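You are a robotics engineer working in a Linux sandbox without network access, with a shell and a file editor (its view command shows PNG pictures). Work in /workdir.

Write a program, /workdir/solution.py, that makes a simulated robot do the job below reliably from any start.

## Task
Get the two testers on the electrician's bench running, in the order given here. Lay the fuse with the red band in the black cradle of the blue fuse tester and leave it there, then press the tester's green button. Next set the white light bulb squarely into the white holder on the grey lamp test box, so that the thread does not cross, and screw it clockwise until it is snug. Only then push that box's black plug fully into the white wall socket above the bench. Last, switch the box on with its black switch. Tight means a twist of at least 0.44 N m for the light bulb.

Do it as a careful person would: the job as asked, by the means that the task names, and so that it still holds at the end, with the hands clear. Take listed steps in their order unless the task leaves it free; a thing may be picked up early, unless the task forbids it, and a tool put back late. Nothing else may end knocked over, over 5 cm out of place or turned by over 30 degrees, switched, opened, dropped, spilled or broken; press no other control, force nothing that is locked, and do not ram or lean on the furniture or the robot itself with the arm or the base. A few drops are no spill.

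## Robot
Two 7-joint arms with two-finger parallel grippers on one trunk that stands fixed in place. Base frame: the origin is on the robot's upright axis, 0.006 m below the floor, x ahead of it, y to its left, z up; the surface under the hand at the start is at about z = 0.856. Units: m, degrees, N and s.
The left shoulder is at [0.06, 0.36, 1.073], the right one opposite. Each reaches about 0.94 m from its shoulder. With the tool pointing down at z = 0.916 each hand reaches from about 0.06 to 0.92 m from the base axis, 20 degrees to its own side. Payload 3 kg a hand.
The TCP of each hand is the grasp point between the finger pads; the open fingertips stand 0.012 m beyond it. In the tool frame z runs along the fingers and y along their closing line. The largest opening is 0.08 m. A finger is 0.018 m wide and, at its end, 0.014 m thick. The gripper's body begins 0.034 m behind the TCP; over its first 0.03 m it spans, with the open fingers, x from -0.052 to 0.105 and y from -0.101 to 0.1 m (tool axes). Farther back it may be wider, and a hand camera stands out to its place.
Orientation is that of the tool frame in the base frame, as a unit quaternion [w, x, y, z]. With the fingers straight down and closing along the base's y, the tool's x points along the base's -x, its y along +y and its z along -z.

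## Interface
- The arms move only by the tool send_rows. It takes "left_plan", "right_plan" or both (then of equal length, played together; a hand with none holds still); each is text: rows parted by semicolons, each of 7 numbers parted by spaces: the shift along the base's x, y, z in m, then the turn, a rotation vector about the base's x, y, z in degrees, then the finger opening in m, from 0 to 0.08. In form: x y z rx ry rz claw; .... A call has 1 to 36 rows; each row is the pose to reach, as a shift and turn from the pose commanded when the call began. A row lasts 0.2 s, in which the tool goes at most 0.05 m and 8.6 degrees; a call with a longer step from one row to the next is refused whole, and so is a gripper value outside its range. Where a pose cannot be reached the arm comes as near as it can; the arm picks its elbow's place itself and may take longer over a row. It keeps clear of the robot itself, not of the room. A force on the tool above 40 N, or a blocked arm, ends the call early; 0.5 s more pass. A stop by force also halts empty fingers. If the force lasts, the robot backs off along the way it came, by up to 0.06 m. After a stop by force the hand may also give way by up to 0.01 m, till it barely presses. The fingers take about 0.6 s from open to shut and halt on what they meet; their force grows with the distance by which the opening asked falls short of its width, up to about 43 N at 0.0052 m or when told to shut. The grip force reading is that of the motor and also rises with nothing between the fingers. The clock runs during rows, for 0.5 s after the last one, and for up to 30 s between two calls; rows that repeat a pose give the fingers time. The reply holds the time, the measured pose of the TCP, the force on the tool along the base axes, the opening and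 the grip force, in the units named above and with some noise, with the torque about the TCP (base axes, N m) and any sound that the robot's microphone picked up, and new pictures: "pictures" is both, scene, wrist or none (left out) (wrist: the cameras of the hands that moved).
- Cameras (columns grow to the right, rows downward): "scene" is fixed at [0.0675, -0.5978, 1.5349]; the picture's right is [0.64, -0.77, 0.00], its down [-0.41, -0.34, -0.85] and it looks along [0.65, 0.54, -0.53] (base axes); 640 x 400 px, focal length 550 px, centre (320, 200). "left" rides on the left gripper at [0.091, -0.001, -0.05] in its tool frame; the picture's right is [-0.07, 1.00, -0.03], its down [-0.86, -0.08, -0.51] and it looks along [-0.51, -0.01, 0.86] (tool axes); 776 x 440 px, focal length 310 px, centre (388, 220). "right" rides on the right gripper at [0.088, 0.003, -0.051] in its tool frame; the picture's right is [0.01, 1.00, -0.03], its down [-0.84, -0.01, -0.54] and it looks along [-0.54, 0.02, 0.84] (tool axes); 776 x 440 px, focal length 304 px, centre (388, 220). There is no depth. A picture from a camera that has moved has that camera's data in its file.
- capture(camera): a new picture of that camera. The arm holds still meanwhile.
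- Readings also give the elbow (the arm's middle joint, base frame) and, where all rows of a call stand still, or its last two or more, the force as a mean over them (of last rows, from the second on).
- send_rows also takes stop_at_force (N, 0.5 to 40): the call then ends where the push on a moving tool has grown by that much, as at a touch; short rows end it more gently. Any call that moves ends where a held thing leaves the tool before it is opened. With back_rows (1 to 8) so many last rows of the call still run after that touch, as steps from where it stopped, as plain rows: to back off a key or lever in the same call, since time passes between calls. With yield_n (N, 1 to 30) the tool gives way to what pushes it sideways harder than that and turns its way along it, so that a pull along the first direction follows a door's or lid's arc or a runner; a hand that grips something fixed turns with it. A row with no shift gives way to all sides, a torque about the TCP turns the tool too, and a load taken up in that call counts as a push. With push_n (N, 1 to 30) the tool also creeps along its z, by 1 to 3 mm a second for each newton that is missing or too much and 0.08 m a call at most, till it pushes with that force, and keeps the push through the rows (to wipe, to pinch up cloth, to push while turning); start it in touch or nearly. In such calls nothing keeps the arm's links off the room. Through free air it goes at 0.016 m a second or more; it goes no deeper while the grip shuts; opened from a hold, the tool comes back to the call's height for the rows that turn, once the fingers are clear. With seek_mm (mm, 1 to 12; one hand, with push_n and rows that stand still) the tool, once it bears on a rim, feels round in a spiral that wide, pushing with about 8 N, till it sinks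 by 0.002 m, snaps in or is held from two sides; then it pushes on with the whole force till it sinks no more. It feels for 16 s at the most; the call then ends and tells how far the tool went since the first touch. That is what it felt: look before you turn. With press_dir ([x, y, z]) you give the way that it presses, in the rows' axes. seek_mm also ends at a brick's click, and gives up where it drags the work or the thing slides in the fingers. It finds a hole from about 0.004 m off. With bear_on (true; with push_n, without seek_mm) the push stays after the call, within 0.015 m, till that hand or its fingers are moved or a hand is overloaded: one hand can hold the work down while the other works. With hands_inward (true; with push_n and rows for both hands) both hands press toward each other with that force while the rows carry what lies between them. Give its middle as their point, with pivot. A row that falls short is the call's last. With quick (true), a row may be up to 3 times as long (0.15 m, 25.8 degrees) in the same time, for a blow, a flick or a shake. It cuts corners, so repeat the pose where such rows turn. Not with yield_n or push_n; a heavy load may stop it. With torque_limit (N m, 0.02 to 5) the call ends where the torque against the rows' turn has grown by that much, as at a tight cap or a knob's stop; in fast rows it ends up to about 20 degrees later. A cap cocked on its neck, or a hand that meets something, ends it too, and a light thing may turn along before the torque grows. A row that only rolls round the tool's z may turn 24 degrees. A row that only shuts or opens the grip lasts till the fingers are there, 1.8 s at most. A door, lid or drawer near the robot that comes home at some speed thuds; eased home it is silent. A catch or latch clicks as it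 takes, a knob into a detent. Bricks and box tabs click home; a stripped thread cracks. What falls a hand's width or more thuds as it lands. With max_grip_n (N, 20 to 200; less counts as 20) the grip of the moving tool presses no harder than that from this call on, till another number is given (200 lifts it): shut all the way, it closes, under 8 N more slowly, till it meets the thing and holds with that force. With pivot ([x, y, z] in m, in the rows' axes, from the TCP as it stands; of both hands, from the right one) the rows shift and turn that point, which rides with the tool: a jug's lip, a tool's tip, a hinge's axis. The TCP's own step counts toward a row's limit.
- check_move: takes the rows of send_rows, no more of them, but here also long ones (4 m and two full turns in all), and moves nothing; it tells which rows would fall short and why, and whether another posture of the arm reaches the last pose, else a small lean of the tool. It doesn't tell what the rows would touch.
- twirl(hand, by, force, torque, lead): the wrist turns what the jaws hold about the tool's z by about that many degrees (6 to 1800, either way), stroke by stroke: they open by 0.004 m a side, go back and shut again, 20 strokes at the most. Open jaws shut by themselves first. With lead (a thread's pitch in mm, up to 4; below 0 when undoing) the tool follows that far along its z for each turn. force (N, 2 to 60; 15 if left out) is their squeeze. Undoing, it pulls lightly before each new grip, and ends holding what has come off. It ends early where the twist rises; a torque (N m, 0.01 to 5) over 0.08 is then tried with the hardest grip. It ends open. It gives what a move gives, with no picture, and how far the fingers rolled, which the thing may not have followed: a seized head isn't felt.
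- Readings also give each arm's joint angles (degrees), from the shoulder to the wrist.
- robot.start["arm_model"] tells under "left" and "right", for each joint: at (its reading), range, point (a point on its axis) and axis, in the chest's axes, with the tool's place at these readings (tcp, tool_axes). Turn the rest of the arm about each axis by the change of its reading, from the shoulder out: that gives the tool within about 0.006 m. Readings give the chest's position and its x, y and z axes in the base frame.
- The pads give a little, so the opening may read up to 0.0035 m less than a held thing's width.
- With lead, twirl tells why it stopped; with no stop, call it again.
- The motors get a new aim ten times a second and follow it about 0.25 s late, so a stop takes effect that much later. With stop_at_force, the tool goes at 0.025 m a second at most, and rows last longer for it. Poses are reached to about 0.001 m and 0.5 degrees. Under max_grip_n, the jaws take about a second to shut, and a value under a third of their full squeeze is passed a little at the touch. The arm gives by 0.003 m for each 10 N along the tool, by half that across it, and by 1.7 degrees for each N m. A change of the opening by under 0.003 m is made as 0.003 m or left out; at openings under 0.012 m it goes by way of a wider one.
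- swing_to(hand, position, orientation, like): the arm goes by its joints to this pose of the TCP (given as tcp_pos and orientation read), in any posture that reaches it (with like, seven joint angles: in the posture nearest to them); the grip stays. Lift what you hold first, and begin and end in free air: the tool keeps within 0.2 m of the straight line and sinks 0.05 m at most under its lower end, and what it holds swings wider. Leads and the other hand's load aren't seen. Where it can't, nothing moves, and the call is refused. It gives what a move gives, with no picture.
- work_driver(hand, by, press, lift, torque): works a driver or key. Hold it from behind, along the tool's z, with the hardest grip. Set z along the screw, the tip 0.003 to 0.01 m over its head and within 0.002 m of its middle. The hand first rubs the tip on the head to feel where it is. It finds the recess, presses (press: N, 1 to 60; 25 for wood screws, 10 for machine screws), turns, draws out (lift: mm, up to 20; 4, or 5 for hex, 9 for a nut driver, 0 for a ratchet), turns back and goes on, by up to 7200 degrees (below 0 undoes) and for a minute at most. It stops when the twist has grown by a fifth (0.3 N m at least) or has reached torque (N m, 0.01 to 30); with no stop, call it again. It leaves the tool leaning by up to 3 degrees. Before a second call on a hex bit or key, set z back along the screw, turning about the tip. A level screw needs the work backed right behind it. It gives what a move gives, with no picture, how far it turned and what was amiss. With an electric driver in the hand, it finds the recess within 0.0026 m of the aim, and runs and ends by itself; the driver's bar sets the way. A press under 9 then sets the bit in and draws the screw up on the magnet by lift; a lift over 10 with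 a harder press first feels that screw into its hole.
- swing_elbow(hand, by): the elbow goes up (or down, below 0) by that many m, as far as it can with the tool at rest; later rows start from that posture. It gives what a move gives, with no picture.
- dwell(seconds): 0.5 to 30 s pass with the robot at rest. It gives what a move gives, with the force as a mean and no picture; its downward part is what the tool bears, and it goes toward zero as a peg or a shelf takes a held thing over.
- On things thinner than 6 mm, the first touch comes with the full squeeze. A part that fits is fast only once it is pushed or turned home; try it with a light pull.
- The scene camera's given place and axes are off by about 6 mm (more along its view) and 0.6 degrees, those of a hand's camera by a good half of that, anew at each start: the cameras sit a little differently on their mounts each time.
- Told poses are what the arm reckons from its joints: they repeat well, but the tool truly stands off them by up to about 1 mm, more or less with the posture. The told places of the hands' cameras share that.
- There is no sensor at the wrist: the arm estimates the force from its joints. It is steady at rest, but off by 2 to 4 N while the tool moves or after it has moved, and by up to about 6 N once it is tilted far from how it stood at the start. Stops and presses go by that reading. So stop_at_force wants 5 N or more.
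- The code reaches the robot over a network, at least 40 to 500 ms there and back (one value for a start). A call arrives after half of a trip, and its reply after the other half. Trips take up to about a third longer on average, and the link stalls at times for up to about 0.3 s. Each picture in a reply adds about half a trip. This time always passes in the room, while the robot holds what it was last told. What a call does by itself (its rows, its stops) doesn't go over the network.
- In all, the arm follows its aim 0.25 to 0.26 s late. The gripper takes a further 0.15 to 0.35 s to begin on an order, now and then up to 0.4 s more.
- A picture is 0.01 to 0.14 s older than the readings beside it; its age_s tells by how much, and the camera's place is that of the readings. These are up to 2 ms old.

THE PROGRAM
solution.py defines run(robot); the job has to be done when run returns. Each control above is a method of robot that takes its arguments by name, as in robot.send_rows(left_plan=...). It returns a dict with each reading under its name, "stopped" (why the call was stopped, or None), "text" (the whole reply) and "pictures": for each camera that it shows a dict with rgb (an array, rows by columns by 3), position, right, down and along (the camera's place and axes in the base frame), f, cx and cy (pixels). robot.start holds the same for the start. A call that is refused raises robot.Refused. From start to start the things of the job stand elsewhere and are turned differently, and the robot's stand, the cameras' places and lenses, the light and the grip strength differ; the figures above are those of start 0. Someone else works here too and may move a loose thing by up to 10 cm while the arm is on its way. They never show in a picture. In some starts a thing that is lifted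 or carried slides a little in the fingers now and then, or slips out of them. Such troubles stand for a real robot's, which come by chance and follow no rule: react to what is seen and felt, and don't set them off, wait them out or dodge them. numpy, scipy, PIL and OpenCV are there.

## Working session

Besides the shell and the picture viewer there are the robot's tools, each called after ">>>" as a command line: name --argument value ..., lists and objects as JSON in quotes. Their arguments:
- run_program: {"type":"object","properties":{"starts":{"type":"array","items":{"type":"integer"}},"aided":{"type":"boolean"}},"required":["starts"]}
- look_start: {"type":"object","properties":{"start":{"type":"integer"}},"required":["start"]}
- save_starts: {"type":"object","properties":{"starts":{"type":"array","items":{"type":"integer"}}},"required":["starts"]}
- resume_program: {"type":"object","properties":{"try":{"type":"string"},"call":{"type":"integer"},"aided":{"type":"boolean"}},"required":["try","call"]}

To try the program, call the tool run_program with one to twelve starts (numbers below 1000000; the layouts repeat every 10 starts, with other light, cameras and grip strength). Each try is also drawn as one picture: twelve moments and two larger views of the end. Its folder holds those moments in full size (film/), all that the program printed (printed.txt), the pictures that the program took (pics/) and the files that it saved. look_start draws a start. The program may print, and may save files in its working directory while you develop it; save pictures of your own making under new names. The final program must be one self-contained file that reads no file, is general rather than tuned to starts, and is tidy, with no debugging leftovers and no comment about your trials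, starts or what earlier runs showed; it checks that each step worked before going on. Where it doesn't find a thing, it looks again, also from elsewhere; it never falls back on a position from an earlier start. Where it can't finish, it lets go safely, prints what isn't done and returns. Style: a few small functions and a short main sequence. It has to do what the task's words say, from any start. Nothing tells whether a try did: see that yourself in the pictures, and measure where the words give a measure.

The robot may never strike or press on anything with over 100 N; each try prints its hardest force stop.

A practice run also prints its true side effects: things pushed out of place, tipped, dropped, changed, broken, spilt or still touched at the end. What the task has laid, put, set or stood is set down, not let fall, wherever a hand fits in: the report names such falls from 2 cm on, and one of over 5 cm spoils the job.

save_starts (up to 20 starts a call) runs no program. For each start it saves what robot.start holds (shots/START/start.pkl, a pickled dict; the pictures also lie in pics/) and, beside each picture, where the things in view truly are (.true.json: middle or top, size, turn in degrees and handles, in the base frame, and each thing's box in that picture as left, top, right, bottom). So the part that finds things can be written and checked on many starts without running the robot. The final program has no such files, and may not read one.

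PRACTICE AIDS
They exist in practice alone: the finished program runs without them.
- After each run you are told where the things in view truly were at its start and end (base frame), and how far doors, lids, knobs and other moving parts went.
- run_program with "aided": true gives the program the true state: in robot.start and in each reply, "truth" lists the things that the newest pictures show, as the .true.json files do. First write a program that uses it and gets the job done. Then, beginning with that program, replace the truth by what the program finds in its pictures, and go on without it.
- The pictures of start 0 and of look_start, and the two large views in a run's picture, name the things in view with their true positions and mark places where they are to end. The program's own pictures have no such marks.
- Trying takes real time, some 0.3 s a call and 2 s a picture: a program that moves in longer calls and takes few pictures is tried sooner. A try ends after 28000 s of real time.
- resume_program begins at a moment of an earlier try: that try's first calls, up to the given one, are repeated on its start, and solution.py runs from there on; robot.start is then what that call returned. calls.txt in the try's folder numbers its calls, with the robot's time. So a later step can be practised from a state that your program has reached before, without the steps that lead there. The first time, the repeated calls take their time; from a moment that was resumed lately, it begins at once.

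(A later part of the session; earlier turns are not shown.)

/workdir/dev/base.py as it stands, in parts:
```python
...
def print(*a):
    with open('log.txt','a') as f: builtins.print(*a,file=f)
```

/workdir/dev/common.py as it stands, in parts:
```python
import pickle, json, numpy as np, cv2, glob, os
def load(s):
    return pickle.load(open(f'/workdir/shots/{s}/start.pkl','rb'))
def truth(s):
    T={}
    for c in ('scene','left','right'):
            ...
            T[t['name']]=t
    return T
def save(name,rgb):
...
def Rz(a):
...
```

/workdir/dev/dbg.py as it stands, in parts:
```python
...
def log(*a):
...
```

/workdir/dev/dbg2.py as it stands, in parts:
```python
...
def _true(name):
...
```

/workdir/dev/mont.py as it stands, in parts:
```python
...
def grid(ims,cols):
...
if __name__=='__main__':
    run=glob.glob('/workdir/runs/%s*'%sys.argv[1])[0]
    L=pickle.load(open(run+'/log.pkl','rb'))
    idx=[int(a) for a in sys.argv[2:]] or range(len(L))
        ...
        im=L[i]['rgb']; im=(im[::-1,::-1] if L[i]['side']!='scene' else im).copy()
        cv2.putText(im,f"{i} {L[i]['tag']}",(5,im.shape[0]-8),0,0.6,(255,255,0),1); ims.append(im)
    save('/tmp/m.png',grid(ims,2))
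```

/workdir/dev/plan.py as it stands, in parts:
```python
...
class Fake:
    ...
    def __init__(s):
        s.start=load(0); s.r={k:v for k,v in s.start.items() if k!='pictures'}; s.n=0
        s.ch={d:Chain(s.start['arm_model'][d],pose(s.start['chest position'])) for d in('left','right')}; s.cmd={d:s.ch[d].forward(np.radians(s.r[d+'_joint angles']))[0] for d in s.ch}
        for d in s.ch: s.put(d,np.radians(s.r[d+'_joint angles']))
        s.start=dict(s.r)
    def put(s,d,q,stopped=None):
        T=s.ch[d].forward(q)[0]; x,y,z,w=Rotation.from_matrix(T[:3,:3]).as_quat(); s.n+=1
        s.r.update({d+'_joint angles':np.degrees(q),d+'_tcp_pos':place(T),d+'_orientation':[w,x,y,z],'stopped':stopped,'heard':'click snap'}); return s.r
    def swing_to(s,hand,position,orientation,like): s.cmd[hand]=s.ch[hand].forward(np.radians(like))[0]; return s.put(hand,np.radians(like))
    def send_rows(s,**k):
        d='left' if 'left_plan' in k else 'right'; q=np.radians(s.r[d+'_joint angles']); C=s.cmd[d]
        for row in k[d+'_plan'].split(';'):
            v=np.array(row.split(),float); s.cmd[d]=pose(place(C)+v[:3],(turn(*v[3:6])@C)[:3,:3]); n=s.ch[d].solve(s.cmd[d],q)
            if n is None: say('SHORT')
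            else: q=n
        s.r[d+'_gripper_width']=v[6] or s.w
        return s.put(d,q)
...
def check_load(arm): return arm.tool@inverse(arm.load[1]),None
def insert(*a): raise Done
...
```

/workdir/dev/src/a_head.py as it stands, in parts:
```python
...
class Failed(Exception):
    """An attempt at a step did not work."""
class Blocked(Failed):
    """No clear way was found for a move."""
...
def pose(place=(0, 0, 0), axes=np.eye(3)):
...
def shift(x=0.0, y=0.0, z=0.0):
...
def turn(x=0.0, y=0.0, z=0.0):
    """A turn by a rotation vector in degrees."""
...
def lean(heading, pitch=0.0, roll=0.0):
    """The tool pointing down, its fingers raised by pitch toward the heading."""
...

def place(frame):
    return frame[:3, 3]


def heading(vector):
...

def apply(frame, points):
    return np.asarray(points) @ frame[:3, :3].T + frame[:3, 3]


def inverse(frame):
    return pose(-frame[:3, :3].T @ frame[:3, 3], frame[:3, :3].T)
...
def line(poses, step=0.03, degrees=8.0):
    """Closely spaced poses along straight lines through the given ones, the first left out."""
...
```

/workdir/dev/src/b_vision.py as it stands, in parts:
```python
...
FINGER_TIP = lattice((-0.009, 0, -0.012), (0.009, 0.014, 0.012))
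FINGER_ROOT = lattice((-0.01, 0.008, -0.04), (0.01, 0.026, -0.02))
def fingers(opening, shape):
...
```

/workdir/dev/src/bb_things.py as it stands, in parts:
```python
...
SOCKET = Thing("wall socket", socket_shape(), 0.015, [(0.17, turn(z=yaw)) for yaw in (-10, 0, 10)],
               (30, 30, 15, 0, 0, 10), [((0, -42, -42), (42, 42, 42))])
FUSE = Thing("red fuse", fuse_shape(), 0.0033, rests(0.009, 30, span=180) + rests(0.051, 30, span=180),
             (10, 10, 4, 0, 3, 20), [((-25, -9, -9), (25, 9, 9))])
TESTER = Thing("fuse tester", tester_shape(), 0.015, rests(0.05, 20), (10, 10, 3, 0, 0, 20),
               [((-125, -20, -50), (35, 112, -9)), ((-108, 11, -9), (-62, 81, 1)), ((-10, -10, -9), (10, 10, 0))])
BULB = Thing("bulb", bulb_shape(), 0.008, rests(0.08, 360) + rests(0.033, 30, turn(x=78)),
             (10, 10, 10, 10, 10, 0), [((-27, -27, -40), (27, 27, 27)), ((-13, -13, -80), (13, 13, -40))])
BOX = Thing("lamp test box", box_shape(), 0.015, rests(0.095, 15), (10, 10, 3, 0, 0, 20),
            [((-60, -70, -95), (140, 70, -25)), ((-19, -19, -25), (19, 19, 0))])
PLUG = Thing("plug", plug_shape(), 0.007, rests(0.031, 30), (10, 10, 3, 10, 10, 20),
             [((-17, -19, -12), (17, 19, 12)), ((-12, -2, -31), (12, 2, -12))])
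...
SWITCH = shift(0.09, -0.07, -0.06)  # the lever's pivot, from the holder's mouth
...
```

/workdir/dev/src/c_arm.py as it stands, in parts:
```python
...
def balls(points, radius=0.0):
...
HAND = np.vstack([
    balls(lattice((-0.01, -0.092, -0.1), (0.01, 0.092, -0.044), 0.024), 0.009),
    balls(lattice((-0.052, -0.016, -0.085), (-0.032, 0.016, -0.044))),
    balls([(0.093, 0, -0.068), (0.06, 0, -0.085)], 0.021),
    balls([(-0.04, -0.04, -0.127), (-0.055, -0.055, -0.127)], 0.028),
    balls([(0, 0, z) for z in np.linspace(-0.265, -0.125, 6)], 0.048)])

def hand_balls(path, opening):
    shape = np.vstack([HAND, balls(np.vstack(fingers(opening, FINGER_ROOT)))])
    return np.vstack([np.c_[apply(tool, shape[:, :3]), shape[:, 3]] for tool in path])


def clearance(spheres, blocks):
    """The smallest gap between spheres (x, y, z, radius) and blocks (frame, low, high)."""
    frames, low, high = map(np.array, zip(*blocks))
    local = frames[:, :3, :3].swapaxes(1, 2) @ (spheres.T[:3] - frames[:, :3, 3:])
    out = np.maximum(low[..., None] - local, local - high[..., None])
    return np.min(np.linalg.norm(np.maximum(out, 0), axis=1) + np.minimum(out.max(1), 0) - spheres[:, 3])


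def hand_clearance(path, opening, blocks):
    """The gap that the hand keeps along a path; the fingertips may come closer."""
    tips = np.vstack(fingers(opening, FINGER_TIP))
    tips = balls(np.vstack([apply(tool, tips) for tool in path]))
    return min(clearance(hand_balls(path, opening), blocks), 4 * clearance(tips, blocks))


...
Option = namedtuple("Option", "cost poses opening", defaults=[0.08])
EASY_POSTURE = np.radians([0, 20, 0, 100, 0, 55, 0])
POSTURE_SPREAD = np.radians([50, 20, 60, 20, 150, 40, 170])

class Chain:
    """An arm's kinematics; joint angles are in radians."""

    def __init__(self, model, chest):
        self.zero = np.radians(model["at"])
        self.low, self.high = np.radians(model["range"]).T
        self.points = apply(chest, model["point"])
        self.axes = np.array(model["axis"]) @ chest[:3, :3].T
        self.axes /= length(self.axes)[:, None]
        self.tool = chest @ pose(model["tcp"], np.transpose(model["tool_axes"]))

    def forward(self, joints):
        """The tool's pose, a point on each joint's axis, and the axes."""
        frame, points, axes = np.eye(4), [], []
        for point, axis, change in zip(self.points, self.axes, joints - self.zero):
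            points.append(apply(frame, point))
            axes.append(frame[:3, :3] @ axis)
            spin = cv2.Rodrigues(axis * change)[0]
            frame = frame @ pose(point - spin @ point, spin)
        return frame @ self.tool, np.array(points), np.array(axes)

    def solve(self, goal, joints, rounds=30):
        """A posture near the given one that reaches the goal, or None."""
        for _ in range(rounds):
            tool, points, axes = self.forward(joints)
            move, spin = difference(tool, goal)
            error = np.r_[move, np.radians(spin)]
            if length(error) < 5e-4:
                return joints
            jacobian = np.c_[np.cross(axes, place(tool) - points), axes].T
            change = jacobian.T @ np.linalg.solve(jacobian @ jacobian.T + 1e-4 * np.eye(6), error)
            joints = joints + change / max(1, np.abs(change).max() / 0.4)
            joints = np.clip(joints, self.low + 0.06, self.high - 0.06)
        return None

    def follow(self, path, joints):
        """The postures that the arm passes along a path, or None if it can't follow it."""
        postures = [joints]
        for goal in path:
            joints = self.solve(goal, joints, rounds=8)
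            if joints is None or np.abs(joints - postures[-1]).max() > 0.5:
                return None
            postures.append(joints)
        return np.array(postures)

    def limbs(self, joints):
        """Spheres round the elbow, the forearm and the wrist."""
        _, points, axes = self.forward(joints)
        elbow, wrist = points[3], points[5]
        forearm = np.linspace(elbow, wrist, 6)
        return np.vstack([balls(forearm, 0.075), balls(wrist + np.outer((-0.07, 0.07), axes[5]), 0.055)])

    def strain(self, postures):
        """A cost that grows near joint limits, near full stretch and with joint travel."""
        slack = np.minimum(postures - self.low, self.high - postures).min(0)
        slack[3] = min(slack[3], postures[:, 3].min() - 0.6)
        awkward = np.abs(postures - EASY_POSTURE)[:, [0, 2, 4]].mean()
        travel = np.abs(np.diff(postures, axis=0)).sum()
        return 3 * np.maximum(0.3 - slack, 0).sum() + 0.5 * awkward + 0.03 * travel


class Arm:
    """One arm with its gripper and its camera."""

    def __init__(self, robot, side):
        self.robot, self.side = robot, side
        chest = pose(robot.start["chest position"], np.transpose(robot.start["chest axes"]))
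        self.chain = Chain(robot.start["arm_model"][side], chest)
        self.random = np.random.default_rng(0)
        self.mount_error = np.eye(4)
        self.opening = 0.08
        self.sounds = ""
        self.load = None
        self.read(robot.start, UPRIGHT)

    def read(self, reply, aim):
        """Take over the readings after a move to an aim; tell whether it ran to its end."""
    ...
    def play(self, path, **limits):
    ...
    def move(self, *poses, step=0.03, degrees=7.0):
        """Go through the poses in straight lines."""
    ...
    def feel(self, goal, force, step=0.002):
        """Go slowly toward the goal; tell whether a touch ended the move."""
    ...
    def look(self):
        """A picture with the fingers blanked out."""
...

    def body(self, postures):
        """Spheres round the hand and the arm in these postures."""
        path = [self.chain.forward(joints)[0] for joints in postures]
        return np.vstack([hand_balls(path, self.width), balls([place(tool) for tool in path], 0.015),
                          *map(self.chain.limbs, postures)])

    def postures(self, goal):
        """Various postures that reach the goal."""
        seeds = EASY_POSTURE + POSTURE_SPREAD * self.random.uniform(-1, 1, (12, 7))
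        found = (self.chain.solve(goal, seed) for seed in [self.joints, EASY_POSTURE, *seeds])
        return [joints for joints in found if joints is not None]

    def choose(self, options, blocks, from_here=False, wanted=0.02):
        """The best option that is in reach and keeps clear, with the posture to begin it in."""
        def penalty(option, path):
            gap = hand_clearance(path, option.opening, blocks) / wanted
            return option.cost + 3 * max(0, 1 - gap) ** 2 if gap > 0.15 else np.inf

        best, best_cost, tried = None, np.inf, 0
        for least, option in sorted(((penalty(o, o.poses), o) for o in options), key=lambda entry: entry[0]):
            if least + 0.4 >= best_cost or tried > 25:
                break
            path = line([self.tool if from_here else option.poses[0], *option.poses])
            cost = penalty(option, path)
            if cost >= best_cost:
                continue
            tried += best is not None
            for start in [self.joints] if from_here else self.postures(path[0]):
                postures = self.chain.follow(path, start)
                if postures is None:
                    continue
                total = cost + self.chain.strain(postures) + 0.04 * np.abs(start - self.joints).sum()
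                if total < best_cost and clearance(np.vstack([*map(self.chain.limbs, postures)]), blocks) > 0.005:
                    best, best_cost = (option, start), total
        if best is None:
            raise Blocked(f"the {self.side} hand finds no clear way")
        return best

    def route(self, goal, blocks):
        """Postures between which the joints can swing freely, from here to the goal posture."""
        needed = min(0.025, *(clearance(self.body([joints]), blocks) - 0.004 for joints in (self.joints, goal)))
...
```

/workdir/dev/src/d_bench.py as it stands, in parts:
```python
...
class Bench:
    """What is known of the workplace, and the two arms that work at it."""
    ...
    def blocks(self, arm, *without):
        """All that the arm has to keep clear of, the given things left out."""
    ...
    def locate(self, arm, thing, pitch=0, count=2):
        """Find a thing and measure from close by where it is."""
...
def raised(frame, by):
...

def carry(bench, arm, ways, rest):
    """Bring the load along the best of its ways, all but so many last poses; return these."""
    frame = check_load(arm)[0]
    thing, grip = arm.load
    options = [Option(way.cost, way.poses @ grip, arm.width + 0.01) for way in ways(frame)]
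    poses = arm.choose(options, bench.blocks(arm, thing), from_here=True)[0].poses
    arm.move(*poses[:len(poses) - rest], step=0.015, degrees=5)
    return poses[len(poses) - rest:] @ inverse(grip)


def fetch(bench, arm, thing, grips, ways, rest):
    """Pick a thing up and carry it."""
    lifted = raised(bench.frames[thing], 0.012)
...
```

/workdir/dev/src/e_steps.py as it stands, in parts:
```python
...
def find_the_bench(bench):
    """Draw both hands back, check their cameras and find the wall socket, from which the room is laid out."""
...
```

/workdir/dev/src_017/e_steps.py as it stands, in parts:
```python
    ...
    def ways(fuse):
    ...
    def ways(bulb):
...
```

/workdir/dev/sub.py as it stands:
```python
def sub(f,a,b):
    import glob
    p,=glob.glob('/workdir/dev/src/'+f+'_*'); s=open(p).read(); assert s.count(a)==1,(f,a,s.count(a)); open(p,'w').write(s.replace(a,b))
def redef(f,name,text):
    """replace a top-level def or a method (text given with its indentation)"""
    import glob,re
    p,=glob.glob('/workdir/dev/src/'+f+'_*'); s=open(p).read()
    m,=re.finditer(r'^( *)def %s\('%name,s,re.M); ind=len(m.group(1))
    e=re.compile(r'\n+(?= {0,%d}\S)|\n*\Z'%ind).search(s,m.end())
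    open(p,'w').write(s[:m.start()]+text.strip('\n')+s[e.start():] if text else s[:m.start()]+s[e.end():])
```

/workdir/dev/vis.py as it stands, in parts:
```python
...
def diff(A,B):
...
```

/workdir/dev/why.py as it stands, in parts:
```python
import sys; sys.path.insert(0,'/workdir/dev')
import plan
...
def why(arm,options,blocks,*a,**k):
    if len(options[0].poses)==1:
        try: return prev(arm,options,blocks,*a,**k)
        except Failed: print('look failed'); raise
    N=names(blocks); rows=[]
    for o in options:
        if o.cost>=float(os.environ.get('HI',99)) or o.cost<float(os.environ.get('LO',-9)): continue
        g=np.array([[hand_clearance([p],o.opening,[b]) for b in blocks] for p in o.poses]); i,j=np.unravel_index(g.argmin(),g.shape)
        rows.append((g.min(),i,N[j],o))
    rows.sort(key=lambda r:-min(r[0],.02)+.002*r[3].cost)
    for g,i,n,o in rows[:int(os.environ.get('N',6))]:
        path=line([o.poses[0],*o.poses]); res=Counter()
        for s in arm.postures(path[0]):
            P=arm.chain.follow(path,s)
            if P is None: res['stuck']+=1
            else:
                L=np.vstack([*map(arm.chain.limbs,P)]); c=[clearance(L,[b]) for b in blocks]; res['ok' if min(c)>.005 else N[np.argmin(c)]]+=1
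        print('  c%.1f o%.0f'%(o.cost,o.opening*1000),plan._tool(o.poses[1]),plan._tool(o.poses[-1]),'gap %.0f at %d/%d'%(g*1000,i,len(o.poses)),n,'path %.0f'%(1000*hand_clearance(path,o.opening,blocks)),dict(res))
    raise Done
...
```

```bash
cd /workdir && kill -- -$(cat /tmp/bash_jobs.1000/56b1ba3946b3/pid); python3 - <<'E'
import sys; sys.path.insert(0,'/workdir/dev')
from sub import *
from common import *
print(load(0)['arm_model']['right']['range'])
redef('a','place','''
def place(frame):
    return frame[..., :3, 3]
''')
redef('a','apply','''
def apply(frame, points):
    """Points carried by a frame, or by each of several frames."""
    return np.einsum("...ij,...j->...i", frame[..., :3, :3], points) + place(frame)
'''.replace('''    """Points carried by a frame, or by each of several frames."""
    return np.einsum("...ij,...j->...i", frame[..., :3, :3], points) + place(frame)''','''    return np.asarray(points) @ frame[:3, :3].T + frame[:3, 3]'''))
p='/workdir/dev/src/c_arm.py'; s=open(p).read()
a=s.index('def hand_balls'); b=s.index('def clearance')
s=s[:a]+'''def swept(spheres, path):
    """The places that spheres on the tool take along a path."""
    path = np.asarray(path)
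    places = spheres[:, :3] @ path[:, :3, :3].swapaxes(1, 2) + place(path)[:, None]
    return np.c_[places.reshape(-1, 3), np.tile(spheres[:, 3], len(path))]


def hand(opening):
    return np.vstack([HAND, *map(balls, fingers(opening, FINGER_ROOT))])


'''+s[b:]
a=s.index('class Chain'); b=s.index('class Arm')
s=s[:a]+'''class Chain:
    """An arm's kinematics, for many postures at once: each is a row of joint angles in radians."""

    def __init__(self, model, chest):
        self.zero = np.radians(model["at"])
        self.low, self.high = np.radians(model["range"]).T
        self.tool = chest @ pose(model["tcp"], np.transpose(model["tool_axes"]))
        self.hinges = [chest @ pose(point, Rotation.align_vectors(axis, (0, 0, 1))[0].as_matrix())
                       for point, axis in zip(model["point"], model["axis"])]
        self.links = [inverse(one) @ other for one, other in zip(self.hinges, self.hinges[1:] + [self.tool])]

    def forward(self, postures):
        """The frames of the seven joints, each with its axis along z, and of the tool."""
        frames = [np.tile(self.hinges[0], (len(postures), 1, 1))]
        for link, change in zip(self.links, np.transpose(postures - self.zero)):
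            spin = np.tile(np.eye(4), (len(postures), 1, 1))
            spin[:, :2, :2] = np.transpose([[np.cos(change), np.sin(change)], [-np.sin(change), np.cos(change)]])
            frames.append(frames[-1] @ spin @ link)
        return np.array(frames)

    def solve(self, goal, postures, rounds=30):
        """Postures near the given ones that reach the goal, and which of them do."""
        for _ in range(rounds):
            frames = self.forward(postures)
            axes, tools = frames[:7, :, :3, 2], frames[7]
            reached = np.abs(goal - tools).max((1, 2)) < 5e-4
            if reached.all():
                break
            error = np.c_[place(goal - tools), np.cross(tools[:, :3, :3], goal[:3, :3], axis=-2).sum(2) / 2]
            motions = np.dstack([np.cross(axes, place(tools - frames[:7])), axes]).swapaxes(0, 1)
            change = (motions @ np.linalg.solve(motions.swapaxes(1, 2) @ motions + 1e-4 * np.eye(6), error[..., None]))
            postures = postures + change[..., 0] / np.maximum(1, np.abs(change).max(1) / 0.4)
            postures = np.clip(postures, self.low + 0.06, self.high - 0.06)
        return postures, reached

    def eased(self, postures):
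        """Postures drawn a little way back from the joints' limits."""
        return 0.7 * postures + 0.3 * np.clip(postures, self.low + 0.45, self.high - 0.45)

    def follow(self, path, seeds):
        """Series of postures that follow a path, beginning near the seeds."""
        postures, reached = self.solve(path[0], seeds)
        series = postures[reached, None]
        for goal in path[1:]:
            if len(series):
                postures, reached = self.solve(goal, self.eased(series[:, -1]), 8)
                smooth = np.abs(postures - series[:, -1]).max(1) < 0.5
                series = np.hstack([series, postures[:, None]])[reached & smooth]
        return series

    def limbs(self, postures):
        """Spheres round the elbow, the forearm and the wrist."""
        elbow, wrist = self.forward(postures)[[3, 5]]
        return np.vstack([balls(np.vstack(np.linspace(place(elbow), place(wrist), 6)), 0.075),
                          swept(balls([(0, 0, -0.07), (0, 0, 0.07)], 0.055), wrist)])

    def strain(self, postures):
        """A cost that grows near joint limits, near full stretch and with joint travel."""
        slack = np.minimum(postures - self.low, self.high - postures).min(0)
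        slack[3] = min(slack[3], postures[:, 3].min() - 0.6)
        awkward = np.abs(postures - EASY_POSTURE)[:, [0, 2, 4]].mean()
        travel = np.abs(np.diff(postures, axis=0)).sum()
        return 3 * np.maximum(0.3 - slack, 0).sum() + 0.5 * awkward + 0.03 * travel


'''+s[b:]
a=s.index('    def body(self')
s=s[:a]+'''    def body(self, postures):
        """Spheres round the hand and the arm in these postures."""
        spheres = np.vstack([hand(self.width), *map(balls, fingers(self.width, FINGER_TIP))])
        return np.vstack([swept(spheres, self.chain.forward(postures)[7]), self.chain.limbs(postures)])

    def seeds(self):
        return np.vstack([self.joints, EASY_POSTURE + POSTURE_SPREAD * self.random.uniform(-1, 1, (24, 7))])

    def choose(self, options, blocks, from_here=False, wanted=0.02):
        """The best option that is in reach and keeps clear, with the postures along it."""
        def penalty(option, path):
            gap = hand_clearance(path, option.opening, blocks) / wanted
            return option.cost + 3 * max(0, 1 - gap) ** 2 if gap > 0.15 else np.inf

        def strain(postures):
            return self.chain.strain(postures) + 0.04 * np.abs(postures[0] - self.joints).sum()

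        best, best_cost, tried = None, np.inf, 0
        for least, option in sorted(((penalty(o, o.poses), o) for o in options), key=lambda entry: entry[0]):
            if least + 0.4 >= best_cost or tried > 25:
                break
            path = line([self.tool if from_here else option.poses[0], *option.poses])
            cost = penalty(option, path)
            if cost < best_cost:
                tried += best is not None
                for postures in sorted(self.chain.follow(path, self.seeds()[:1 if from_here else None]), key=strain):
                    if cost + strain(postures) < best_cost and clearance(self.chain.limbs(postures), blocks) > 0.005:
                        best, best_cost = (option, postures), cost + strain(postures)
        if best is None:
            raise Blocked(f"the {self.side} hand finds no clear way")
        return best

    def route(self, goal, blocks):
        """Postures between which the joints can swing freely, from here to the goal posture."""
        needed = min(0.025, clearance(self.body([self.joints, goal]), blocks) - 0.004)

        def free(start, end):
            return clearance(self.body(joint_line([start, end], 0.06)), blocks) >= needed

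        trees = [[self.joints]], [[goal]]
        for _ in range(400):
            if free(trees[0][-1][-1], trees[1][-1][-1]):
                return joint_line(trees[0][-1] + trees[1][-1][::-1], 0.9)
            for tree in trees:
                branch = tree[self.random.integers(len(tree))]
                tool = self.chain.forward(branch[-1:])[7, 0]
                aside = self.random.uniform((0.3, -0.5, 1.0), (0.5, 0.4, 1.4)) - place(tool)
                tool = shift(*aside * self.random.random(3) ** 2) @ tool
                (joints,), reached = self.chain.solve(tool, self.chain.eased(np.array(branch[-1:])))
                if reached.all() and free(branch[-1], joints):
                    tree.append(branch + [joints])
        raise Blocked(f"the {self.side} arm finds no clear way")

    def swing(self, postures):
        for joints, tool in zip(postures, self.chain.forward(postures)[7]):
            x, y, z, w = Rotation.from_matrix(tool[:3, :3]).as_quat().tolist()
            if not self.read(self.robot.swing_to(hand=self.side, position=place(tool).tolist(),
                                                 orientation=[w, x, y, z], like=np.degrees(joints).tolist()), tool):
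                raise Failed(f"the {self.side} arm was stopped on its way")

    def begin(self, options, blocks, on_the_way=(), wanted=0.02):
        """Choose one of the options and swing to its first pose, clear of further blocks on the way."""
        option, postures = self.choose(options, blocks, wanted=wanted)
        self.swing(self.route(postures[0], on_the_way or blocks))
        if option.opening != self.opening:
            self.grip(option.opening)
        return option


def joint_line(stops, step):
    """Postures at most a step apart through the given ones, the first left out."""
    return [joints for start, end in zip(stops, stops[1:])
            for joints in np.linspace(start, end, int(np.abs(end - start).max() / step) + 2)[1:]]


'''
open(p,'w').write(s)
redef('c','hand_clearance','''
def hand_clearance(path, opening, blocks):
    """The gap that the hand keeps along a path; the fingertips may come closer."""
    tips = balls(np.vstack(fingers(opening, FINGER_TIP)))
    return min(clearance(swept(hand(opening), path), blocks), 4 * clearance(swept(tips, path), blocks))
''')
redef('d','carry','''
def carry(bench, arm, ways, rest):
    """Bring the load along the best of its ways, all but so many last poses; return these."""
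    frame = check_load(arm)[0]
    thing, grip = arm.load
    options = [Option(way.cost, way.poses @ grip, arm.width + 0.01) for way in ways(frame)]
    way, postures = arm.choose(options, bench.blocks(arm, thing), from_here=True)
    first, last = np.split(way.poses, [len(way.poses) - rest])
    postures = postures[:len(line([arm.tool, *first]))]
    arm.swing(postures[(len(postures) - 1) % 2::2])
    return last @ inverse(grip)
''')
s=open('/workdir/dev/plan.py').read()
s=s.replace("forward(np.radians(s.r[d+'_joint angles']))[0]","forward([np.radians(s.r[d+'_joint angles'])])[7,0]").replace("forward(q)[0]","forward([q])[7,0]").replace("forward(np.radians(like))[0]","forward([np.radians(like)])[7,0]")
s=s.replace("n=s.ch[d].solve(s.cmd[d],q)","(n,),ok=s.ch[d].solve(s.cmd[d],q[None])").replace("if n is None: say","if not ok.all(): say")
open('/workdir/dev/plan.py','w').write(s)
s=open('/workdir/dev/why.py').read()
a=s.index("        for s in arm.postures"); b=s.index("        print('  c%.1f")
s=s[:a]+'''        S=arm.seeds(); res['start']=len(arm.chain.follow(path[:1],S)); res['end']=len(arm.chain.follow(path[-1:],S))
        for P in arm.chain.follow(path,S):
            L=arm.chain.limbs(P); c=[clearance(L,[b]) for b in blocks]; res['ok' if min(c)>.005 else N[np.argmin(c)]]+=1
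'''+s[b:]
open('/workdir/dev/why.py','w').write(s)
E
LO=1.7 N=5 timeout 100 python3 dev/why.py switch 3 6 8
(timeout 400 python3 dev/plan.py plug 0 1 2 3 4  > /tmp/p1.txt 2>&1 & timeout 400 python3 dev/plan.py plug 5 6 7 8 9 19 > /tmp/p2.txt 2>&1; wait); cat /tmp/p1.txt /tmp/p2.txt | sed 's/FAILED: the right hand finds no clear way/BLK/g'
```

```text
[[-164.0, 164.0], [-99.0, 99.0], [-164.0, 164.0], [6.0, 174.0], [-164.0, 164.0], [-33.0, 179.0], [-209.0, 119.0]]
  c2.1 o80 86/35/+0.6 86/35/+0.6 gap -2 at 0/4 plug path -2 {'start': 17, 'end': 17, 'ok': 17}
  c2.1 o80 86/35/-0.6 86/35/-0.6 gap -3 at 1/4 bench path -3 {'start': 16, 'end': 16, 'ok': 16}
  c1.8 o30 69/52/+0.8 43/20/+0.2 gap -6 at 3/6 wall socket path -6 {'start': 17, 'end': 19, 'bulb': 14, 'ok': 3}
  c1.9 o80 86/45/+0.7 86/45/+0.7 gap -6 at 1/4 bench path -6 {'start': 14, 'end': 14, 'ok': 14}
  c1.9 o30 70/57/+0.8 52/24/+0.3 gap -7 at 4/6 wall socket path -7 {'start': 16, 'end': 17, 'ok': 16}
ok  3 switch calls 9 1s
  c2.1 o80 90/35/+0.6 90/35/+0.6 gap 1 at 1/4 bench path 1 {'start': 18, 'end': 18, 'ok': 18}
  c2.1 o80 90/35/-0.6 90/35/-0.6 gap -3 at 1/4 bench path -3 {'start': 9, 'end': 9, 'ok': 9}
  c1.9 o80 90/45/+0.7 90/45/+0.7 gap -6 at 1/4 bench path -6 {'start': 18, 'end': 17, 'ok': 18}
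  c2.2 o80 105/45/+0.7 105/45/+0.7 gap -6 at 1/4 bench path -6 {'start': 17, 'end': 18, 'ok': 17}
  c2.5 o80 105/35/+0.6 105/35/+0.6 gap -8 at 0/4 wall socket path -8 {'start': 21, 'end': 20, 'ok': 21}
ok  6 switch calls 10 1s
  c2.1 o80 98/35/+0.6 98/35/+0.6 gap 5 at 1/4 bench path 5 {'start': 0, 'end': 0}
  c2.5 o80 113/35/+0.6 113/35/+0.6 gap 5 at 1/4 bench path 5 {'start': 0, 'end': 0}
  c1.9 o80 98/45/+0.7 98/45/+0.7 gap -2 at 1/4 bench path -2 {'start': 0, 'end': 0}
  c2.1 o80 98/35/-0.6 98/35/-0.6 gap -2 at 1/4 bench path -2 {'start': 0, 'end': 0}
  c2.5 o80 113/35/-0.6 113/35/-0.6 gap -2 at 1/4 bench path -2 {'start': 0, 'end': 0}
ok  8 switch calls 9 1s
ok  0 plug [c2.1 62/20/+0.3>7/70/-0.9 gap27 o54 n9 2s] [c1.2 62/20/+0.3>7/70/-0.9 gap27 o50 n6 0s] calls 41 3s
ok  1 plug [c3.5 29/40/+0.6>29/40/+0.6 gap14 o54 n7 1s] [c2.1 29/40/+0.6>29/40/+0.6 gap45 o50 n4 0s] put [-0.14  0.01] -59 BLK [c2.6 -151/20/-0.3>-2/70/+0.9 gap17 o54 n9 3s] [c1.0 -151/20/-0.3>-2/70/+0.9 gap17 o50 n6 0s] calls 89 5s
ok  2 plug [c1.9 -51/0/-0.0>-51/0/-0.0 gap55 o54 n7 9s] [c1.5 -51/0/-0.0>-51/0/-0.0 gap58 o50 n4 0s] put [-0.12 -0.17] -135 BLK [c3.9 79/30/-0.5>18/71/+0.6 gap21 o68 n9 1s] [c0.7 79/30/-0.5>18/71/+0.6 gap21 o50 n6 0s] calls 67 11s
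ok  3 plug [c5.1 39/31/+0.5>39/31/+0.5 gap4 o54 n7 0s] [c2.2 39/31/+0.5>39/31/+0.5 gap16 o50 n4 0s] put [-0.14 -0.02] 116 BLK [c2.5 23/30/+0.5>-3/60/-0.9 gap24 o54 n9 3s] [c1.3 23/30/+0.5>-3/60/-0.9 gap24 o50 n6 0s] calls 85 4s
BAD 4 plug box(-0.06,0.33,-141) plug(-0.02,0.06,14) bulb(-0.27,0.36,-5) [c6.0 1/21/-0.3>1/21/-0.3 gap16 o68 n7 1s] [c2.1 1/21/-0.3>1/21/-0.3 gap41 o50 n4 0s] put [-0.14  0.01] 14 BLK [c1.9 109/0/-0.0>109/0/-0.0 gap41 o54 n7 8s] [c1.5 109/0/-0.0>109/0/-0.0 gap41 o50 n4 0s] put [-0.14  0.01] 14 BLK [c1.9 109/0/-0.0>109/0/-0.0 gap41 o54 n7 8s] [c1.5 109/0/-0.0>109/0/-0.0 gap41 o50 n4 0s] put [-0.14  0.01] 14 BLK calls 115 50s
ok  5 plug [c4.1 8/20/+0.3>-20/77/-0.6 gap18 o68 n9 2s] [c1.2 8/20/+0.3>-20/77/-0.6 gap23 o50 n6 0s] calls 49 3s
ok  6 plug [c4.9 90/8/-0.0>45/8/-0.0 gap9 o54 n7 2s] [c3.5 90/8/+0.0>45/8/-0.0 gap18 o50 n4 0s] put [-0.09 -0.05] -133 BLK [c3.6 85/20/+0.3>14/77/-0.6 gap15 o68 n9 0s] [c0.7 85/20/+0.3>14/77/-0.6 gap15 o50 n6 0s] calls 62 4s
ok  7 plug [c7.4 3/31/-0.5>3/31/-0.5 gap12 o58 n7 0s] [c2.2 3/31/-0.5>3/31/-0.5 gap16 o50 n4 0s] put [-0.14 -0.02] -18 BLK [c2.1 -103/20/+0.3>5/70/-0.9 gap16 o54 n9 3s] [c1.1 -103/20/+0.3>5/70/-0.9 gap27 o50 n6 0s] calls 75 4s
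BAD 8 plug box(-0.17,0.04,10) plug(-0.03,0.18,115) bulb(-0.26,0.40,2) BLK BLK BLK calls 69 2s
ok  9 plug [c4.5 21/30/-0.5>30/71/+0.6 gap17 o68 n9 1s] [c1.3 21/30/-0.5>30/71/+0.6 gap17 o50 n6 0s] calls 39 1s
BAD 19 plug box(-0.20,0.19,-86) plug(-0.05,-0.12,155) bulb(-0.27,0.37,-6) [c4.9 21/30/-0.5>21/30/-0.5 gap27 o68 n7 4s] [c1.8 21/30/-0.5>21/30/-0.5 gap36 o50 n4 0s] put [-0.14 -0.14] 155 BLK [c1.7 -109/0/-0.0>-109/0/-0.0 gap55 o54 n7 9s] [c1.3 -109/0/-0.0>-109/0/-0.0 gap65 o50 n4 0s] put [-0.14 -0.14] 155 BLK [c1.7 -109/0/-0.0>-109/0/-0.0 gap55 o54 n7 9s] [c1.3 -109/0/-0.0>-109/0/-0.0 gap65 o50 n4 0s] put [-0.14 -0.14] 155 BLK calls 76 44sbash: kill: (-3482) - No such process
```

```bash
cd /workdir && cat > dev/x0.py <<'E'

def frames_from_truth(bench,names=None):
    """development only: fill the bench from the aid"""
    for thing in names or (SOCKET,BOX,BULB,PLUG,TESTER,FUSE):
        p,t=_true(thing.name)
        if p is None: continue
        bench.frames[thing]=pose(p)@turn(z=t['yaw']+90*(thing in(SOCKET,TESTER)))@shift(z={'bulb':.0265,'plug':.0095}.get(thing.name,0))
    bench.ground=raised(bench.frames[SOCKET],-.17)
E
cat > dev/e8.py <<'E'

def run(robot):
    b=Bench(robot); find_the_bench(b); arm=b.right
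    variants=[(90,35,0,'x'),(90,20,0,'x'),(90,20,20,'y'),(90,20,-12,'y'),(90,20,0,'y'),(60,25,0,'x')]
    for side,pitch,roll,face in variants:
      try:
        P=b.locate(arm,BOX,20,1)@SWITCH; before=dict(TRUTH['lamp test box'])
        R=lean(side,pitch)@turn(x=roll); opts=[]
        if face=='x': hook=shift(0,-.025,-.016)@R@shift(-.011*np.sign(R[2,0]),0,-.005)
        else: hook=shift(0,-.026,-.013)@R@shift(0,-.022*(np.sign(R[2,1].round(3)) or 1),-.002)
        n=R[:3,0]*np.sign(R[2,0]) if face=='x' else R[:3,1]*(np.sign(R[2,1].round(3)) or 1)
        extra=0.005*n*(face=='y' and roll==0)
        for r in(0,180):
            h=hook@turn(z=r)
            opts.append(Option(0,P@[pose(-.005*n)@h@shift(z=-.05),h,pose(extra*.7)@shift(0,-.001,.003)@h,pose(extra*.9)@shift(0,-.003,.012)@h,pose(extra*1.2)@shift(0,-.003,.028)@h],0))
        way=arm.begin(opts,b.blocks(arm),wanted=.01); arm.feel(way.poses[1],8); arm.look(); arm.sounds=''
        F=[]
        for p in line(list(way.poses[1:]),.005): arm.play([p]*3); F.append(SPY.last['right_contact_force'])
        arm.look(); s=arm.sounds; top=arm.aim
        arm.move(pose(-.01*n)@top,raised(pose(-.01*n)@top,.03))
        down=P@shift(0,-.028,.03)@lean(90,20)
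        arm.begin([Option(0,[down@shift(z=-.03),raised(down,-.024)],0)],b.blocks(arm),wanted=.005); arm.look(); t=TRUTH['lamp test box']
        arm.sounds=''; arm.move(down); arm.feel(raised(down,-.024),12); arm.move(down@shift(z=-.05))
        log('#>',side,pitch,roll,face,'up:',s,'down:',arm.sounds,'box moved',(1000*np.subtract(t['centre'],before['centre'])).round(),t['yaw']-before['yaw'],'Fz',np.array(F)[:,2])
      except Failed as e: log('#>',side,pitch,roll,face,e)
E
dev/mk dev/e8.py
```

```text
(no output)
```

>>> run_program --starts '[5,0,15]' --aided true

```text
start 5: the program ran to its end; ended at 212 s after 141 calls; force stops 0; side effects: none; picture: runs/018_start5/film.png
truly, at the start (base frame, m): red fuse middle [0.367, 0.266, 0.851], turned 153.0 degrees; fuse cradle top [0.466, 0.235, 0.884], turned -95.0 degrees; fuse test button middle [0.547, 0.183, 0.888], slid to -0.0 (shut 0.0, open 0.004); lamp test box middle [0.649, -0.277, 0.89], turned -48.0 degrees; lamp test box plug middle [0.598, -0.545, 0.864], turned 48.0 degrees; lamp test box socket middle [0.835, -0.441, 1.012], turned -94.0 degrees; lamp test switch middle [0.621, -0.369, 0.871], turned to -0.0 degrees (shut 0.0, open 50.0); ties drawer middle [0.773, -0.036, 1.429], slid to 0.0252 (shut 0.0, open 0.128); spares drawer middle [0.798, -0.038, 1.299], slid to -0.0 (shut 0.0, open 0.128); ferrules drawer middle [0.78, 0.064, 1.429], slid to 0.0252 (shut 0.0, open 0.128); saddles drawer middle [0.759, -0.235, 1.299], slid to 0.0252 (shut 0.0, open 0.128); pins drawer middle [0.798, -0.038, 1.364], slid to 0.0 (shut 0.0, open 0.128); caps drawer middle [0.805, 0.062, 1.299], slid to -0.0 (shut 0.0, open 0.128); blanks drawer middle [0.805, 0.062, 1.364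], slid to 0.0 (shut 0.0, open 0.128); bushes drawer middle [0.798, -0.038, 1.234], slid to 0.0 (shut 0.0, open 0.128); couplers drawer middle [0.805, 0.062, 1.234], slid to -0.0 (shut 0.0, open 0.128)
truly, at the end (base frame, m): red fuse middle [0.367, 0.266, 0.851], turned 153.0 degrees; fuse cradle top [0.466, 0.235, 0.884], turned -95.0 degrees; fuse test button middle [0.547, 0.183, 0.888], slid to -0.0 (shut 0.0, open 0.004); lamp test box middle [0.647, -0.276, 0.89], turned -48.0 degrees; lamp test box plug middle [0.598, -0.545, 0.864], turned 48.0 degrees; lamp test box socket middle [0.835, -0.441, 1.012], turned -94.0 degrees; lamp test switch middle [0.619, -0.368, 0.871], turned to -0.0 degrees (shut 0.0, open 50.0); light bulb middle [0.56, -0.044, 0.896], turned -5.0 degrees; markers drawer middle [0.784, -0.237, 1.234], slid to -0.0 (shut 0.0, open 0.128); single back box middle [0.449, -0.144, 0.86], turned -96.0 degrees; lock rings drawer middle [0.791, -0.137, 1.234], slid to 0.0 (shut 0.0, open 0.128); saddles drawer middle [0.759, -0.235, 1.299], slid to 0.0252 (shut 0.0, open 0.128); single back box middle [0.449, -0.054, 0.86], turned -96.0 degrees; single back box middle [0.351, -0.137, 0.86], turned -93.0 degrees; crimps drawer middle [0.791, -0.137, 1.299], slid to 0.0 (shut 0.0, open 0.128); lamp test box cord middle [0.714, -0.463, 0.858]
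truly, parts that move: fuse test button slides from 0 (shut) to 4 (open) mm: -0 at the start, -0 to -0 on the way, -0 at the end; lamp test switch turns from 0 (shut) to 50 (open) degrees: -0 at the start, -0 to 0.6 on the way, -0 at the end; ties drawer slides from 0 (shut) to 128 (open) mm: 25.2 at the start, 25.2 to 25.2 on the way, 25.2 at the end; spares drawer slides from 0 (shut) to 128 (open) mm: -0 at the start, -0 to -0 on the way, -0 at the end; ferrules drawer slides from 0 (shut) to 128 (open) mm: 25.2 at the start, 25.2 to 25.2 on the way, 25.2 at the end; saddles drawer slides from 0 (shut) to 128 (open) mm: 25.2 at the start, 25.2 to 25.2 on the way, 25.2 at the end; pins drawer slides from 0 (shut) to 128 (open) mm: 0 at the start, 0 to 0 on the way, 0 at the end; caps drawer slides from 0 (shut) to 128 (open) mm: -0 at the start, -0 to -0 on the way, -0 at the end

start 0: the program ran to its end; ended at 266 s after 156 calls; force stops 0; side effects: none; picture: runs/018_start0/film.png
truly, at the start (base frame, m): red fuse middle [0.609, 0.108, 0.865], turned 1.0 degrees; fuse cradle top [0.451, 0.264, 0.898], turned -84.0 degrees; fuse test button middle [0.54, 0.228, 0.902], slid to -0.0 (shut 0.0, open 0.004); lamp test box middle [0.749, -0.134, 0.904], turned 7.0 degrees; lamp test box plug middle [0.777, -0.368, 0.878], turned 152.0 degrees; lamp test box socket middle [0.96, -0.334, 1.026], turned -83.0 degrees; lamp test switch middle [0.808, -0.21, 0.885], turned to -0.0 degrees (shut 0.0, open 50.0); caps drawer middle [0.811, 0.152, 1.313], slid to 0.0251 (shut 0.0, open 0.128); buttons drawer middle [0.798, 0.251, 1.248], slid to 0.0253 (shut 0.0, open 0.128); couplers drawer middle [0.835, 0.155, 1.248], slid to 0.0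 (shut 0.0, open 0.128); spares drawer middle [0.848, 0.056, 1.313], slid to -0.0 (shut 0.0, open 0.128); bushes drawer middle [0.848, 0.056, 1.248], slid to 0.0 (shut 0.0, open 0.128); tails drawer middle [0.823, 0.254, 1.313], slid to 0.0 (shut 0.0, open 0.128); markers drawer middle [0.872, -0.143, 1.248], slid to -0.0 (shut 0.0, open 0.128); lock rings drawer middle [0.86, -0.044, 1.248], slid to 0.0 (shut 0.0, open 0.128); labels drawer middle [0.811, 0.353, 1.248], slid to -0.0 (shut 0.0, open 0.128)
truly, at the end (base frame, m): red fuse middle [0.609, 0.108, 0.865], turned 1.0 degrees; fuse cradle top [0.451, 0.264, 0.898], turned -84.0 degrees; fuse test button middle [0.54, 0.228, 0.902], slid to -0.0 (shut 0.0, open 0.004); lamp test box middle [0.748, -0.134, 0.904], turned 6.0 degrees; lamp test box plug middle [0.778, -0.367, 0.878], turned 152.0 degrees; lamp test box socket middle [0.96, -0.334, 1.026], turned -83.0 degrees; lamp test switch middle [0.806, -0.211, 0.885], turned to -0.0 degrees (shut 0.0, open 50.0); light bulb middle [0.644, 0.028, 0.91], turned 8.0 degrees; single back box middle [0.514, -0.126, 0.874], turned -79.0 degrees; markers drawer middle [0.872, -0.143, 1.248], slid to -0.0 (shut 0.0, open 0.128); lock rings drawer middle [0.86, -0.044, 1.248], slid to 0.0 (shut 0.0, open 0.128); lock rings packet middle [0.872, -0.028, 1.246], turned -78.0 degrees; double socket plate middle [0.561, -0.279, 0.87], turned -86.0 degrees; markers packet middle [0.904, -0.13, 1.246], turned -87.0 degrees; double socket plate middle [0.559, -0.278, 0.861], turned -89.0 degrees; single back box middle [0.505, -0.02, 0.874], turned -81.0 degrees
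truly, parts that move: fuse test button slides from 0 (shut) to 4 (open) mm: -0 at the start, -0 to -0 on the way, -0 at the end; lamp test switch turns from 0 (shut) to 50 (open) degrees: -0 at the start, -0 to 0.8 on the way, -0 at the end; caps drawer slides from 0 (shut) to 128 (open) mm: 25.1 at the start, 25.1 to 25.1 on the way, 25.1 at the end; buttons drawer slides from 0 (shut) to 128 (open) mm: 25.3 at the start, 25.3 to 25.3 on the way, 25.3 at the end; couplers drawer slides from 0 (shut) to 128 (open) mm: 0 at the start, 0 to 0 on the way, 0 at the end; spares drawer slides from 0 (shut) to 128 (open) mm: -0 at the start, -0 to -0 on the way, -0 at the end; bushes drawer slides from 0 (shut) to 128 (open) mm: 0 at the start, 0 to 0 on the way, 0 at the end; tails drawer slides from 0 (shut) to 128 (open) mm: 0 at the start, 0 to 0 on the way, 0 at the end

start 15: the program ran to its end; ended at 297 s after 173 calls; force stops 0; side effects: none; picture: runs/018_start15/film.png
truly, at the start (base frame, m): red fuse middle [0.367, 0.266, 0.862], turned 153.0 degrees; fuse cradle top [0.466, 0.235, 0.895], turned -95.0 degrees; fuse test button middle [0.547, 0.183, 0.899], slid to -0.0 (shut 0.0, open 0.004); lamp test box middle [0.649, -0.277, 0.901], turned -48.0 degrees; lamp test box plug middle [0.598, -0.545, 0.875], turned 48.0 degrees; lamp test box socket middle [0.835, -0.441, 1.024], turned -94.0 degrees; lamp test switch middle [0.621, -0.369, 0.883], turned to -0.0 degrees (shut 0.0, open 50.0); blanks drawer middle [0.78, 0.064, 1.376], slid to 0.0251 (shut 0.0, open 0.128); spares drawer middle [0.773, -0.036, 1.311], slid to 0.025 (shut 0.0, open 0.128); ties drawer middle [0.773, -0.036, 1.441], slid to 0.0254 (shut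 0.0, open 0.128); sleeving drawer middle [0.787, 0.164, 1.441], slid to 0.025 (shut 0.0, open 0.128); saddles drawer middle [0.784, -0.237, 1.311], slid to -0.0 (shut 0.0, open 0.128); markers drawer middle [0.784, -0.237, 1.246], slid to -0.0 (shut 0.0, open 0.128); caps drawer middle [0.805, 0.062, 1.311], slid to -0.0 (shut 0.0, open 0.128); ferrules drawer middle [0.805, 0.062, 1.441], slid to -0.0 (shut 0.0, open 0.128); pins drawer middle [0.798, -0.038, 1.376], slid to 0.0 (shut 0.0, open 0.128)
truly, at the end (base frame, m): red fuse middle [0.367, 0.266, 0.862], turned 153.0 degrees; fuse cradle top [0.466, 0.235, 0.895], turned -95.0 degrees; fuse test button middle [0.547, 0.183, 0.899], slid to -0.0 (shut 0.0, open 0.004); lamp test box middle [0.646, -0.276, 0.901], turned -49.0 degrees; lamp test box plug middle [0.598, -0.545, 0.875], turned 48.0 degrees; lamp test box socket middle [0.835, -0.441, 1.024], turned -94.0 degrees; lamp test switch middle [0.617, -0.368, 0.883], turned to 0.6 degrees (shut 0.0, open 50.0); light bulb middle [0.56, -0.044, 0.907], turned -5.0 degrees; double socket plate middle [0.446, -0.323, 0.867], turned -93.0 degrees; markers drawer middle [0.784, -0.237, 1.246], slid to -0.0 (shut 0.0, open 0.128); single back box middle [0.449, -0.144, 0.871], turned -96.0 degrees; double socket plate middle [0.445, -0.321, 0.858], turned -96.0 degrees; lock rings drawer middle [0.791, -0.137, 1.246], slid to 0.0 (shut 0.0, open 0.128); single back box middle [0.449, -0.054, 0.871], turned -96.0 degrees; saddles drawer middle [0.784, -0.237, 1.311], slid to -0.0 (shut 0.0, open 0.128); crimps drawer middle [0.766, -0.136, 1.311], slid to 0.0254 (shut 0.0, open 0.128)
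truly, parts that move: fuse test button slides from 0 (shut) to 4 (open) mm: -0 at the start, -0 to -0 on the way, -0 at the end; lamp test switch turns from 0 (shut) to 50 (open) degrees: -0 at the start, -0 to 0.9 on the way, 0.6 at the end; blanks drawer slides from 0 (shut) to 128 (open) mm: 25.1 at the start, 25.1 to 25.1 on the way, 25.1 at the end; spares drawer slides from 0 (shut) to 128 (open) mm: 25 at the start, 25 to 25 on the way, 25 at the end; ties drawer slides from 0 (shut) to 128 (open) mm: 25.4 at the start, 25.4 to 25.4 on the way, 25.4 at the end; sleeving drawer slides from 0 (shut) to 128 (open) mm: 25 at the start, 25 to 25 on the way, 25 at the end; saddles drawer slides from 0 (shut) to 128 (open) mm: -0 at the start, -0 to -0 on the way, -0 at the end; markers drawer slides from 0 (shut) to 128 (open) mm: -0 at the start, -0 to -0 on the way, -0 at the end
```

```bash
cd /workdir && dev/lg 018 '^#>'
```

```text
=== 018_start0
#> 90 35 0 x up: down: box moved [0. 0. 0.] 0.0 Fz [-0.4 -0.9 -0.7 -0.6 -0.7 -1.8 -1.7]
#> 90 20 0 x up: down: box moved [0. 0. 0.] 0.0 Fz [-0.8 -0.6 -0.3 -1. -0.7 -1.3 -1.2]
#> 90 20 20 y up: down: box moved [1. 0. 0.] 0.0 Fz [-0.2 -1.5 -1.6 -0.4 -0.7 -0.7 -1.2]
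#> 90 20 -12 y the right hand finds no clear way
#> 90 20 0 y up: down: box moved [-2. 0. 0.] -1.0 Fz [-2.2 -0.2 -0.8 -0.9 -0.5 -0.5 -0.6]
#> 60 25 0 x the right hand finds no clear way
=== 018_start15
#> 90 35 0 x up: down: box moved [0. 0. 0.] 0.0 Fz [ 1.4 0.1 0. 0.8 1.1 -0.6 -1.3]
#> 90 20 0 x up: down: box moved [0. 0. 0.] 0.0 Fz [-1. 0.1 -0.1 0.1 1. 1. -0.5]
#> 90 20 20 y up: down: box moved [0. 0. 0.] 1.0 Fz [-1. -0.7 -1.1 -0.5 -2. 0. -0.1]
#> 90 20 -12 y up: down: box moved [-1. 0. 0.] -1.0 Fz [-0.2 -1.5 -1.4 -1.3 0.2 -0.6 -1.6]
#> 90 20 0 y up: down: box moved [-2. 1. 0.] -1.0 Fz [-2.6 -0.8 -0.3 -0.6 1. -0.5 -1.5]
#> 60 25 0 x the right hand finds no clear way
=== 018_start5
#> 90 35 0 x up: down: box moved [0. 0. 0.] 0.0 Fz [ 0. 1. -0.2 1. 1. 0.5 0.1]
#> 90 20 0 x up: down: box moved [0. 0. 0.] 0.0 Fz [ 2. 1.8 -0.9 -0.2 -0.5 -0.4 -0.1]
#> 90 20 20 y the right hand finds no clear way
#> 90 20 -12 y up: down: box moved [0. 0. 0.] 0.0 Fz [ 0.7 0.4 -0.1 -0.2 0.3 -1.6 -0.3]
#> 90 20 0 y up: down: box moved [-2. 1. 0.] 0.0 Fz [ 1.4 -1.5 -1. -2.1 0.3 -0.8 -0.5]
#> 60 25 0 x the right hand finds no clear way
```

```bash
cd /workdir && grep -E "picture|^#>" runs/018_start15/log.txt | cut -c1-20 | tr '\n' ' '; cat > dev/crop.py <<'E'
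import sys; sys.path.insert(0,'/workdir/dev')
from mont import *
L=pickle.load(open(glob.glob('/workdir/runs/%s*'%sys.argv[1])[0]+'/log.pkl','rb')); ims=[]
for i in map(int,sys.argv[2:]):
    im=cv2.resize((255*(L[i]['rgb'][::-1,::-1][0:250,263:513]/255)**.55).astype(np.uint8),(380,380),interpolation=cv2.INTER_CUBIC)
    cv2.putText(im,f"{i} {L[i]['tag']}",(5,372),0,0.5,(255,255,0),1); ims.append(im)
save('/tmp/m.png',grid(ims,min(4,len(ims))))
E
python3 dev/crop.py 018_start15 10 11 14 15 18 19 26 27
```

```text
.2 picture 3 .4 picture 4 .6 picture 5 .8 picture 6 .11 picture 7 .17 picture 8 .20 picture 9 .27 picture 10 .35 picture 11 .41 picture 12 #> 90 35 0 x up:  do .49 picture 13 .57 picture 14 .65 picture 15 .73 picture 16 #> 90 20 0 x up:  do .81 picture 17 .92 picture 18 .100 picture 19 .105 picture 20 #> 90 20 20 y up:  d .113 picture 21 .126 picture 22 .134 picture 23 .140 picture 24 #> 90 20 -12 y up:   .148 picture 25 .154 picture 26 .162 picture 27 .165 picture 28 #> 90 20 0 y up:  do .173 picture 29 #> 60 25 0 x the rig cpu 13 pictures 30 
```

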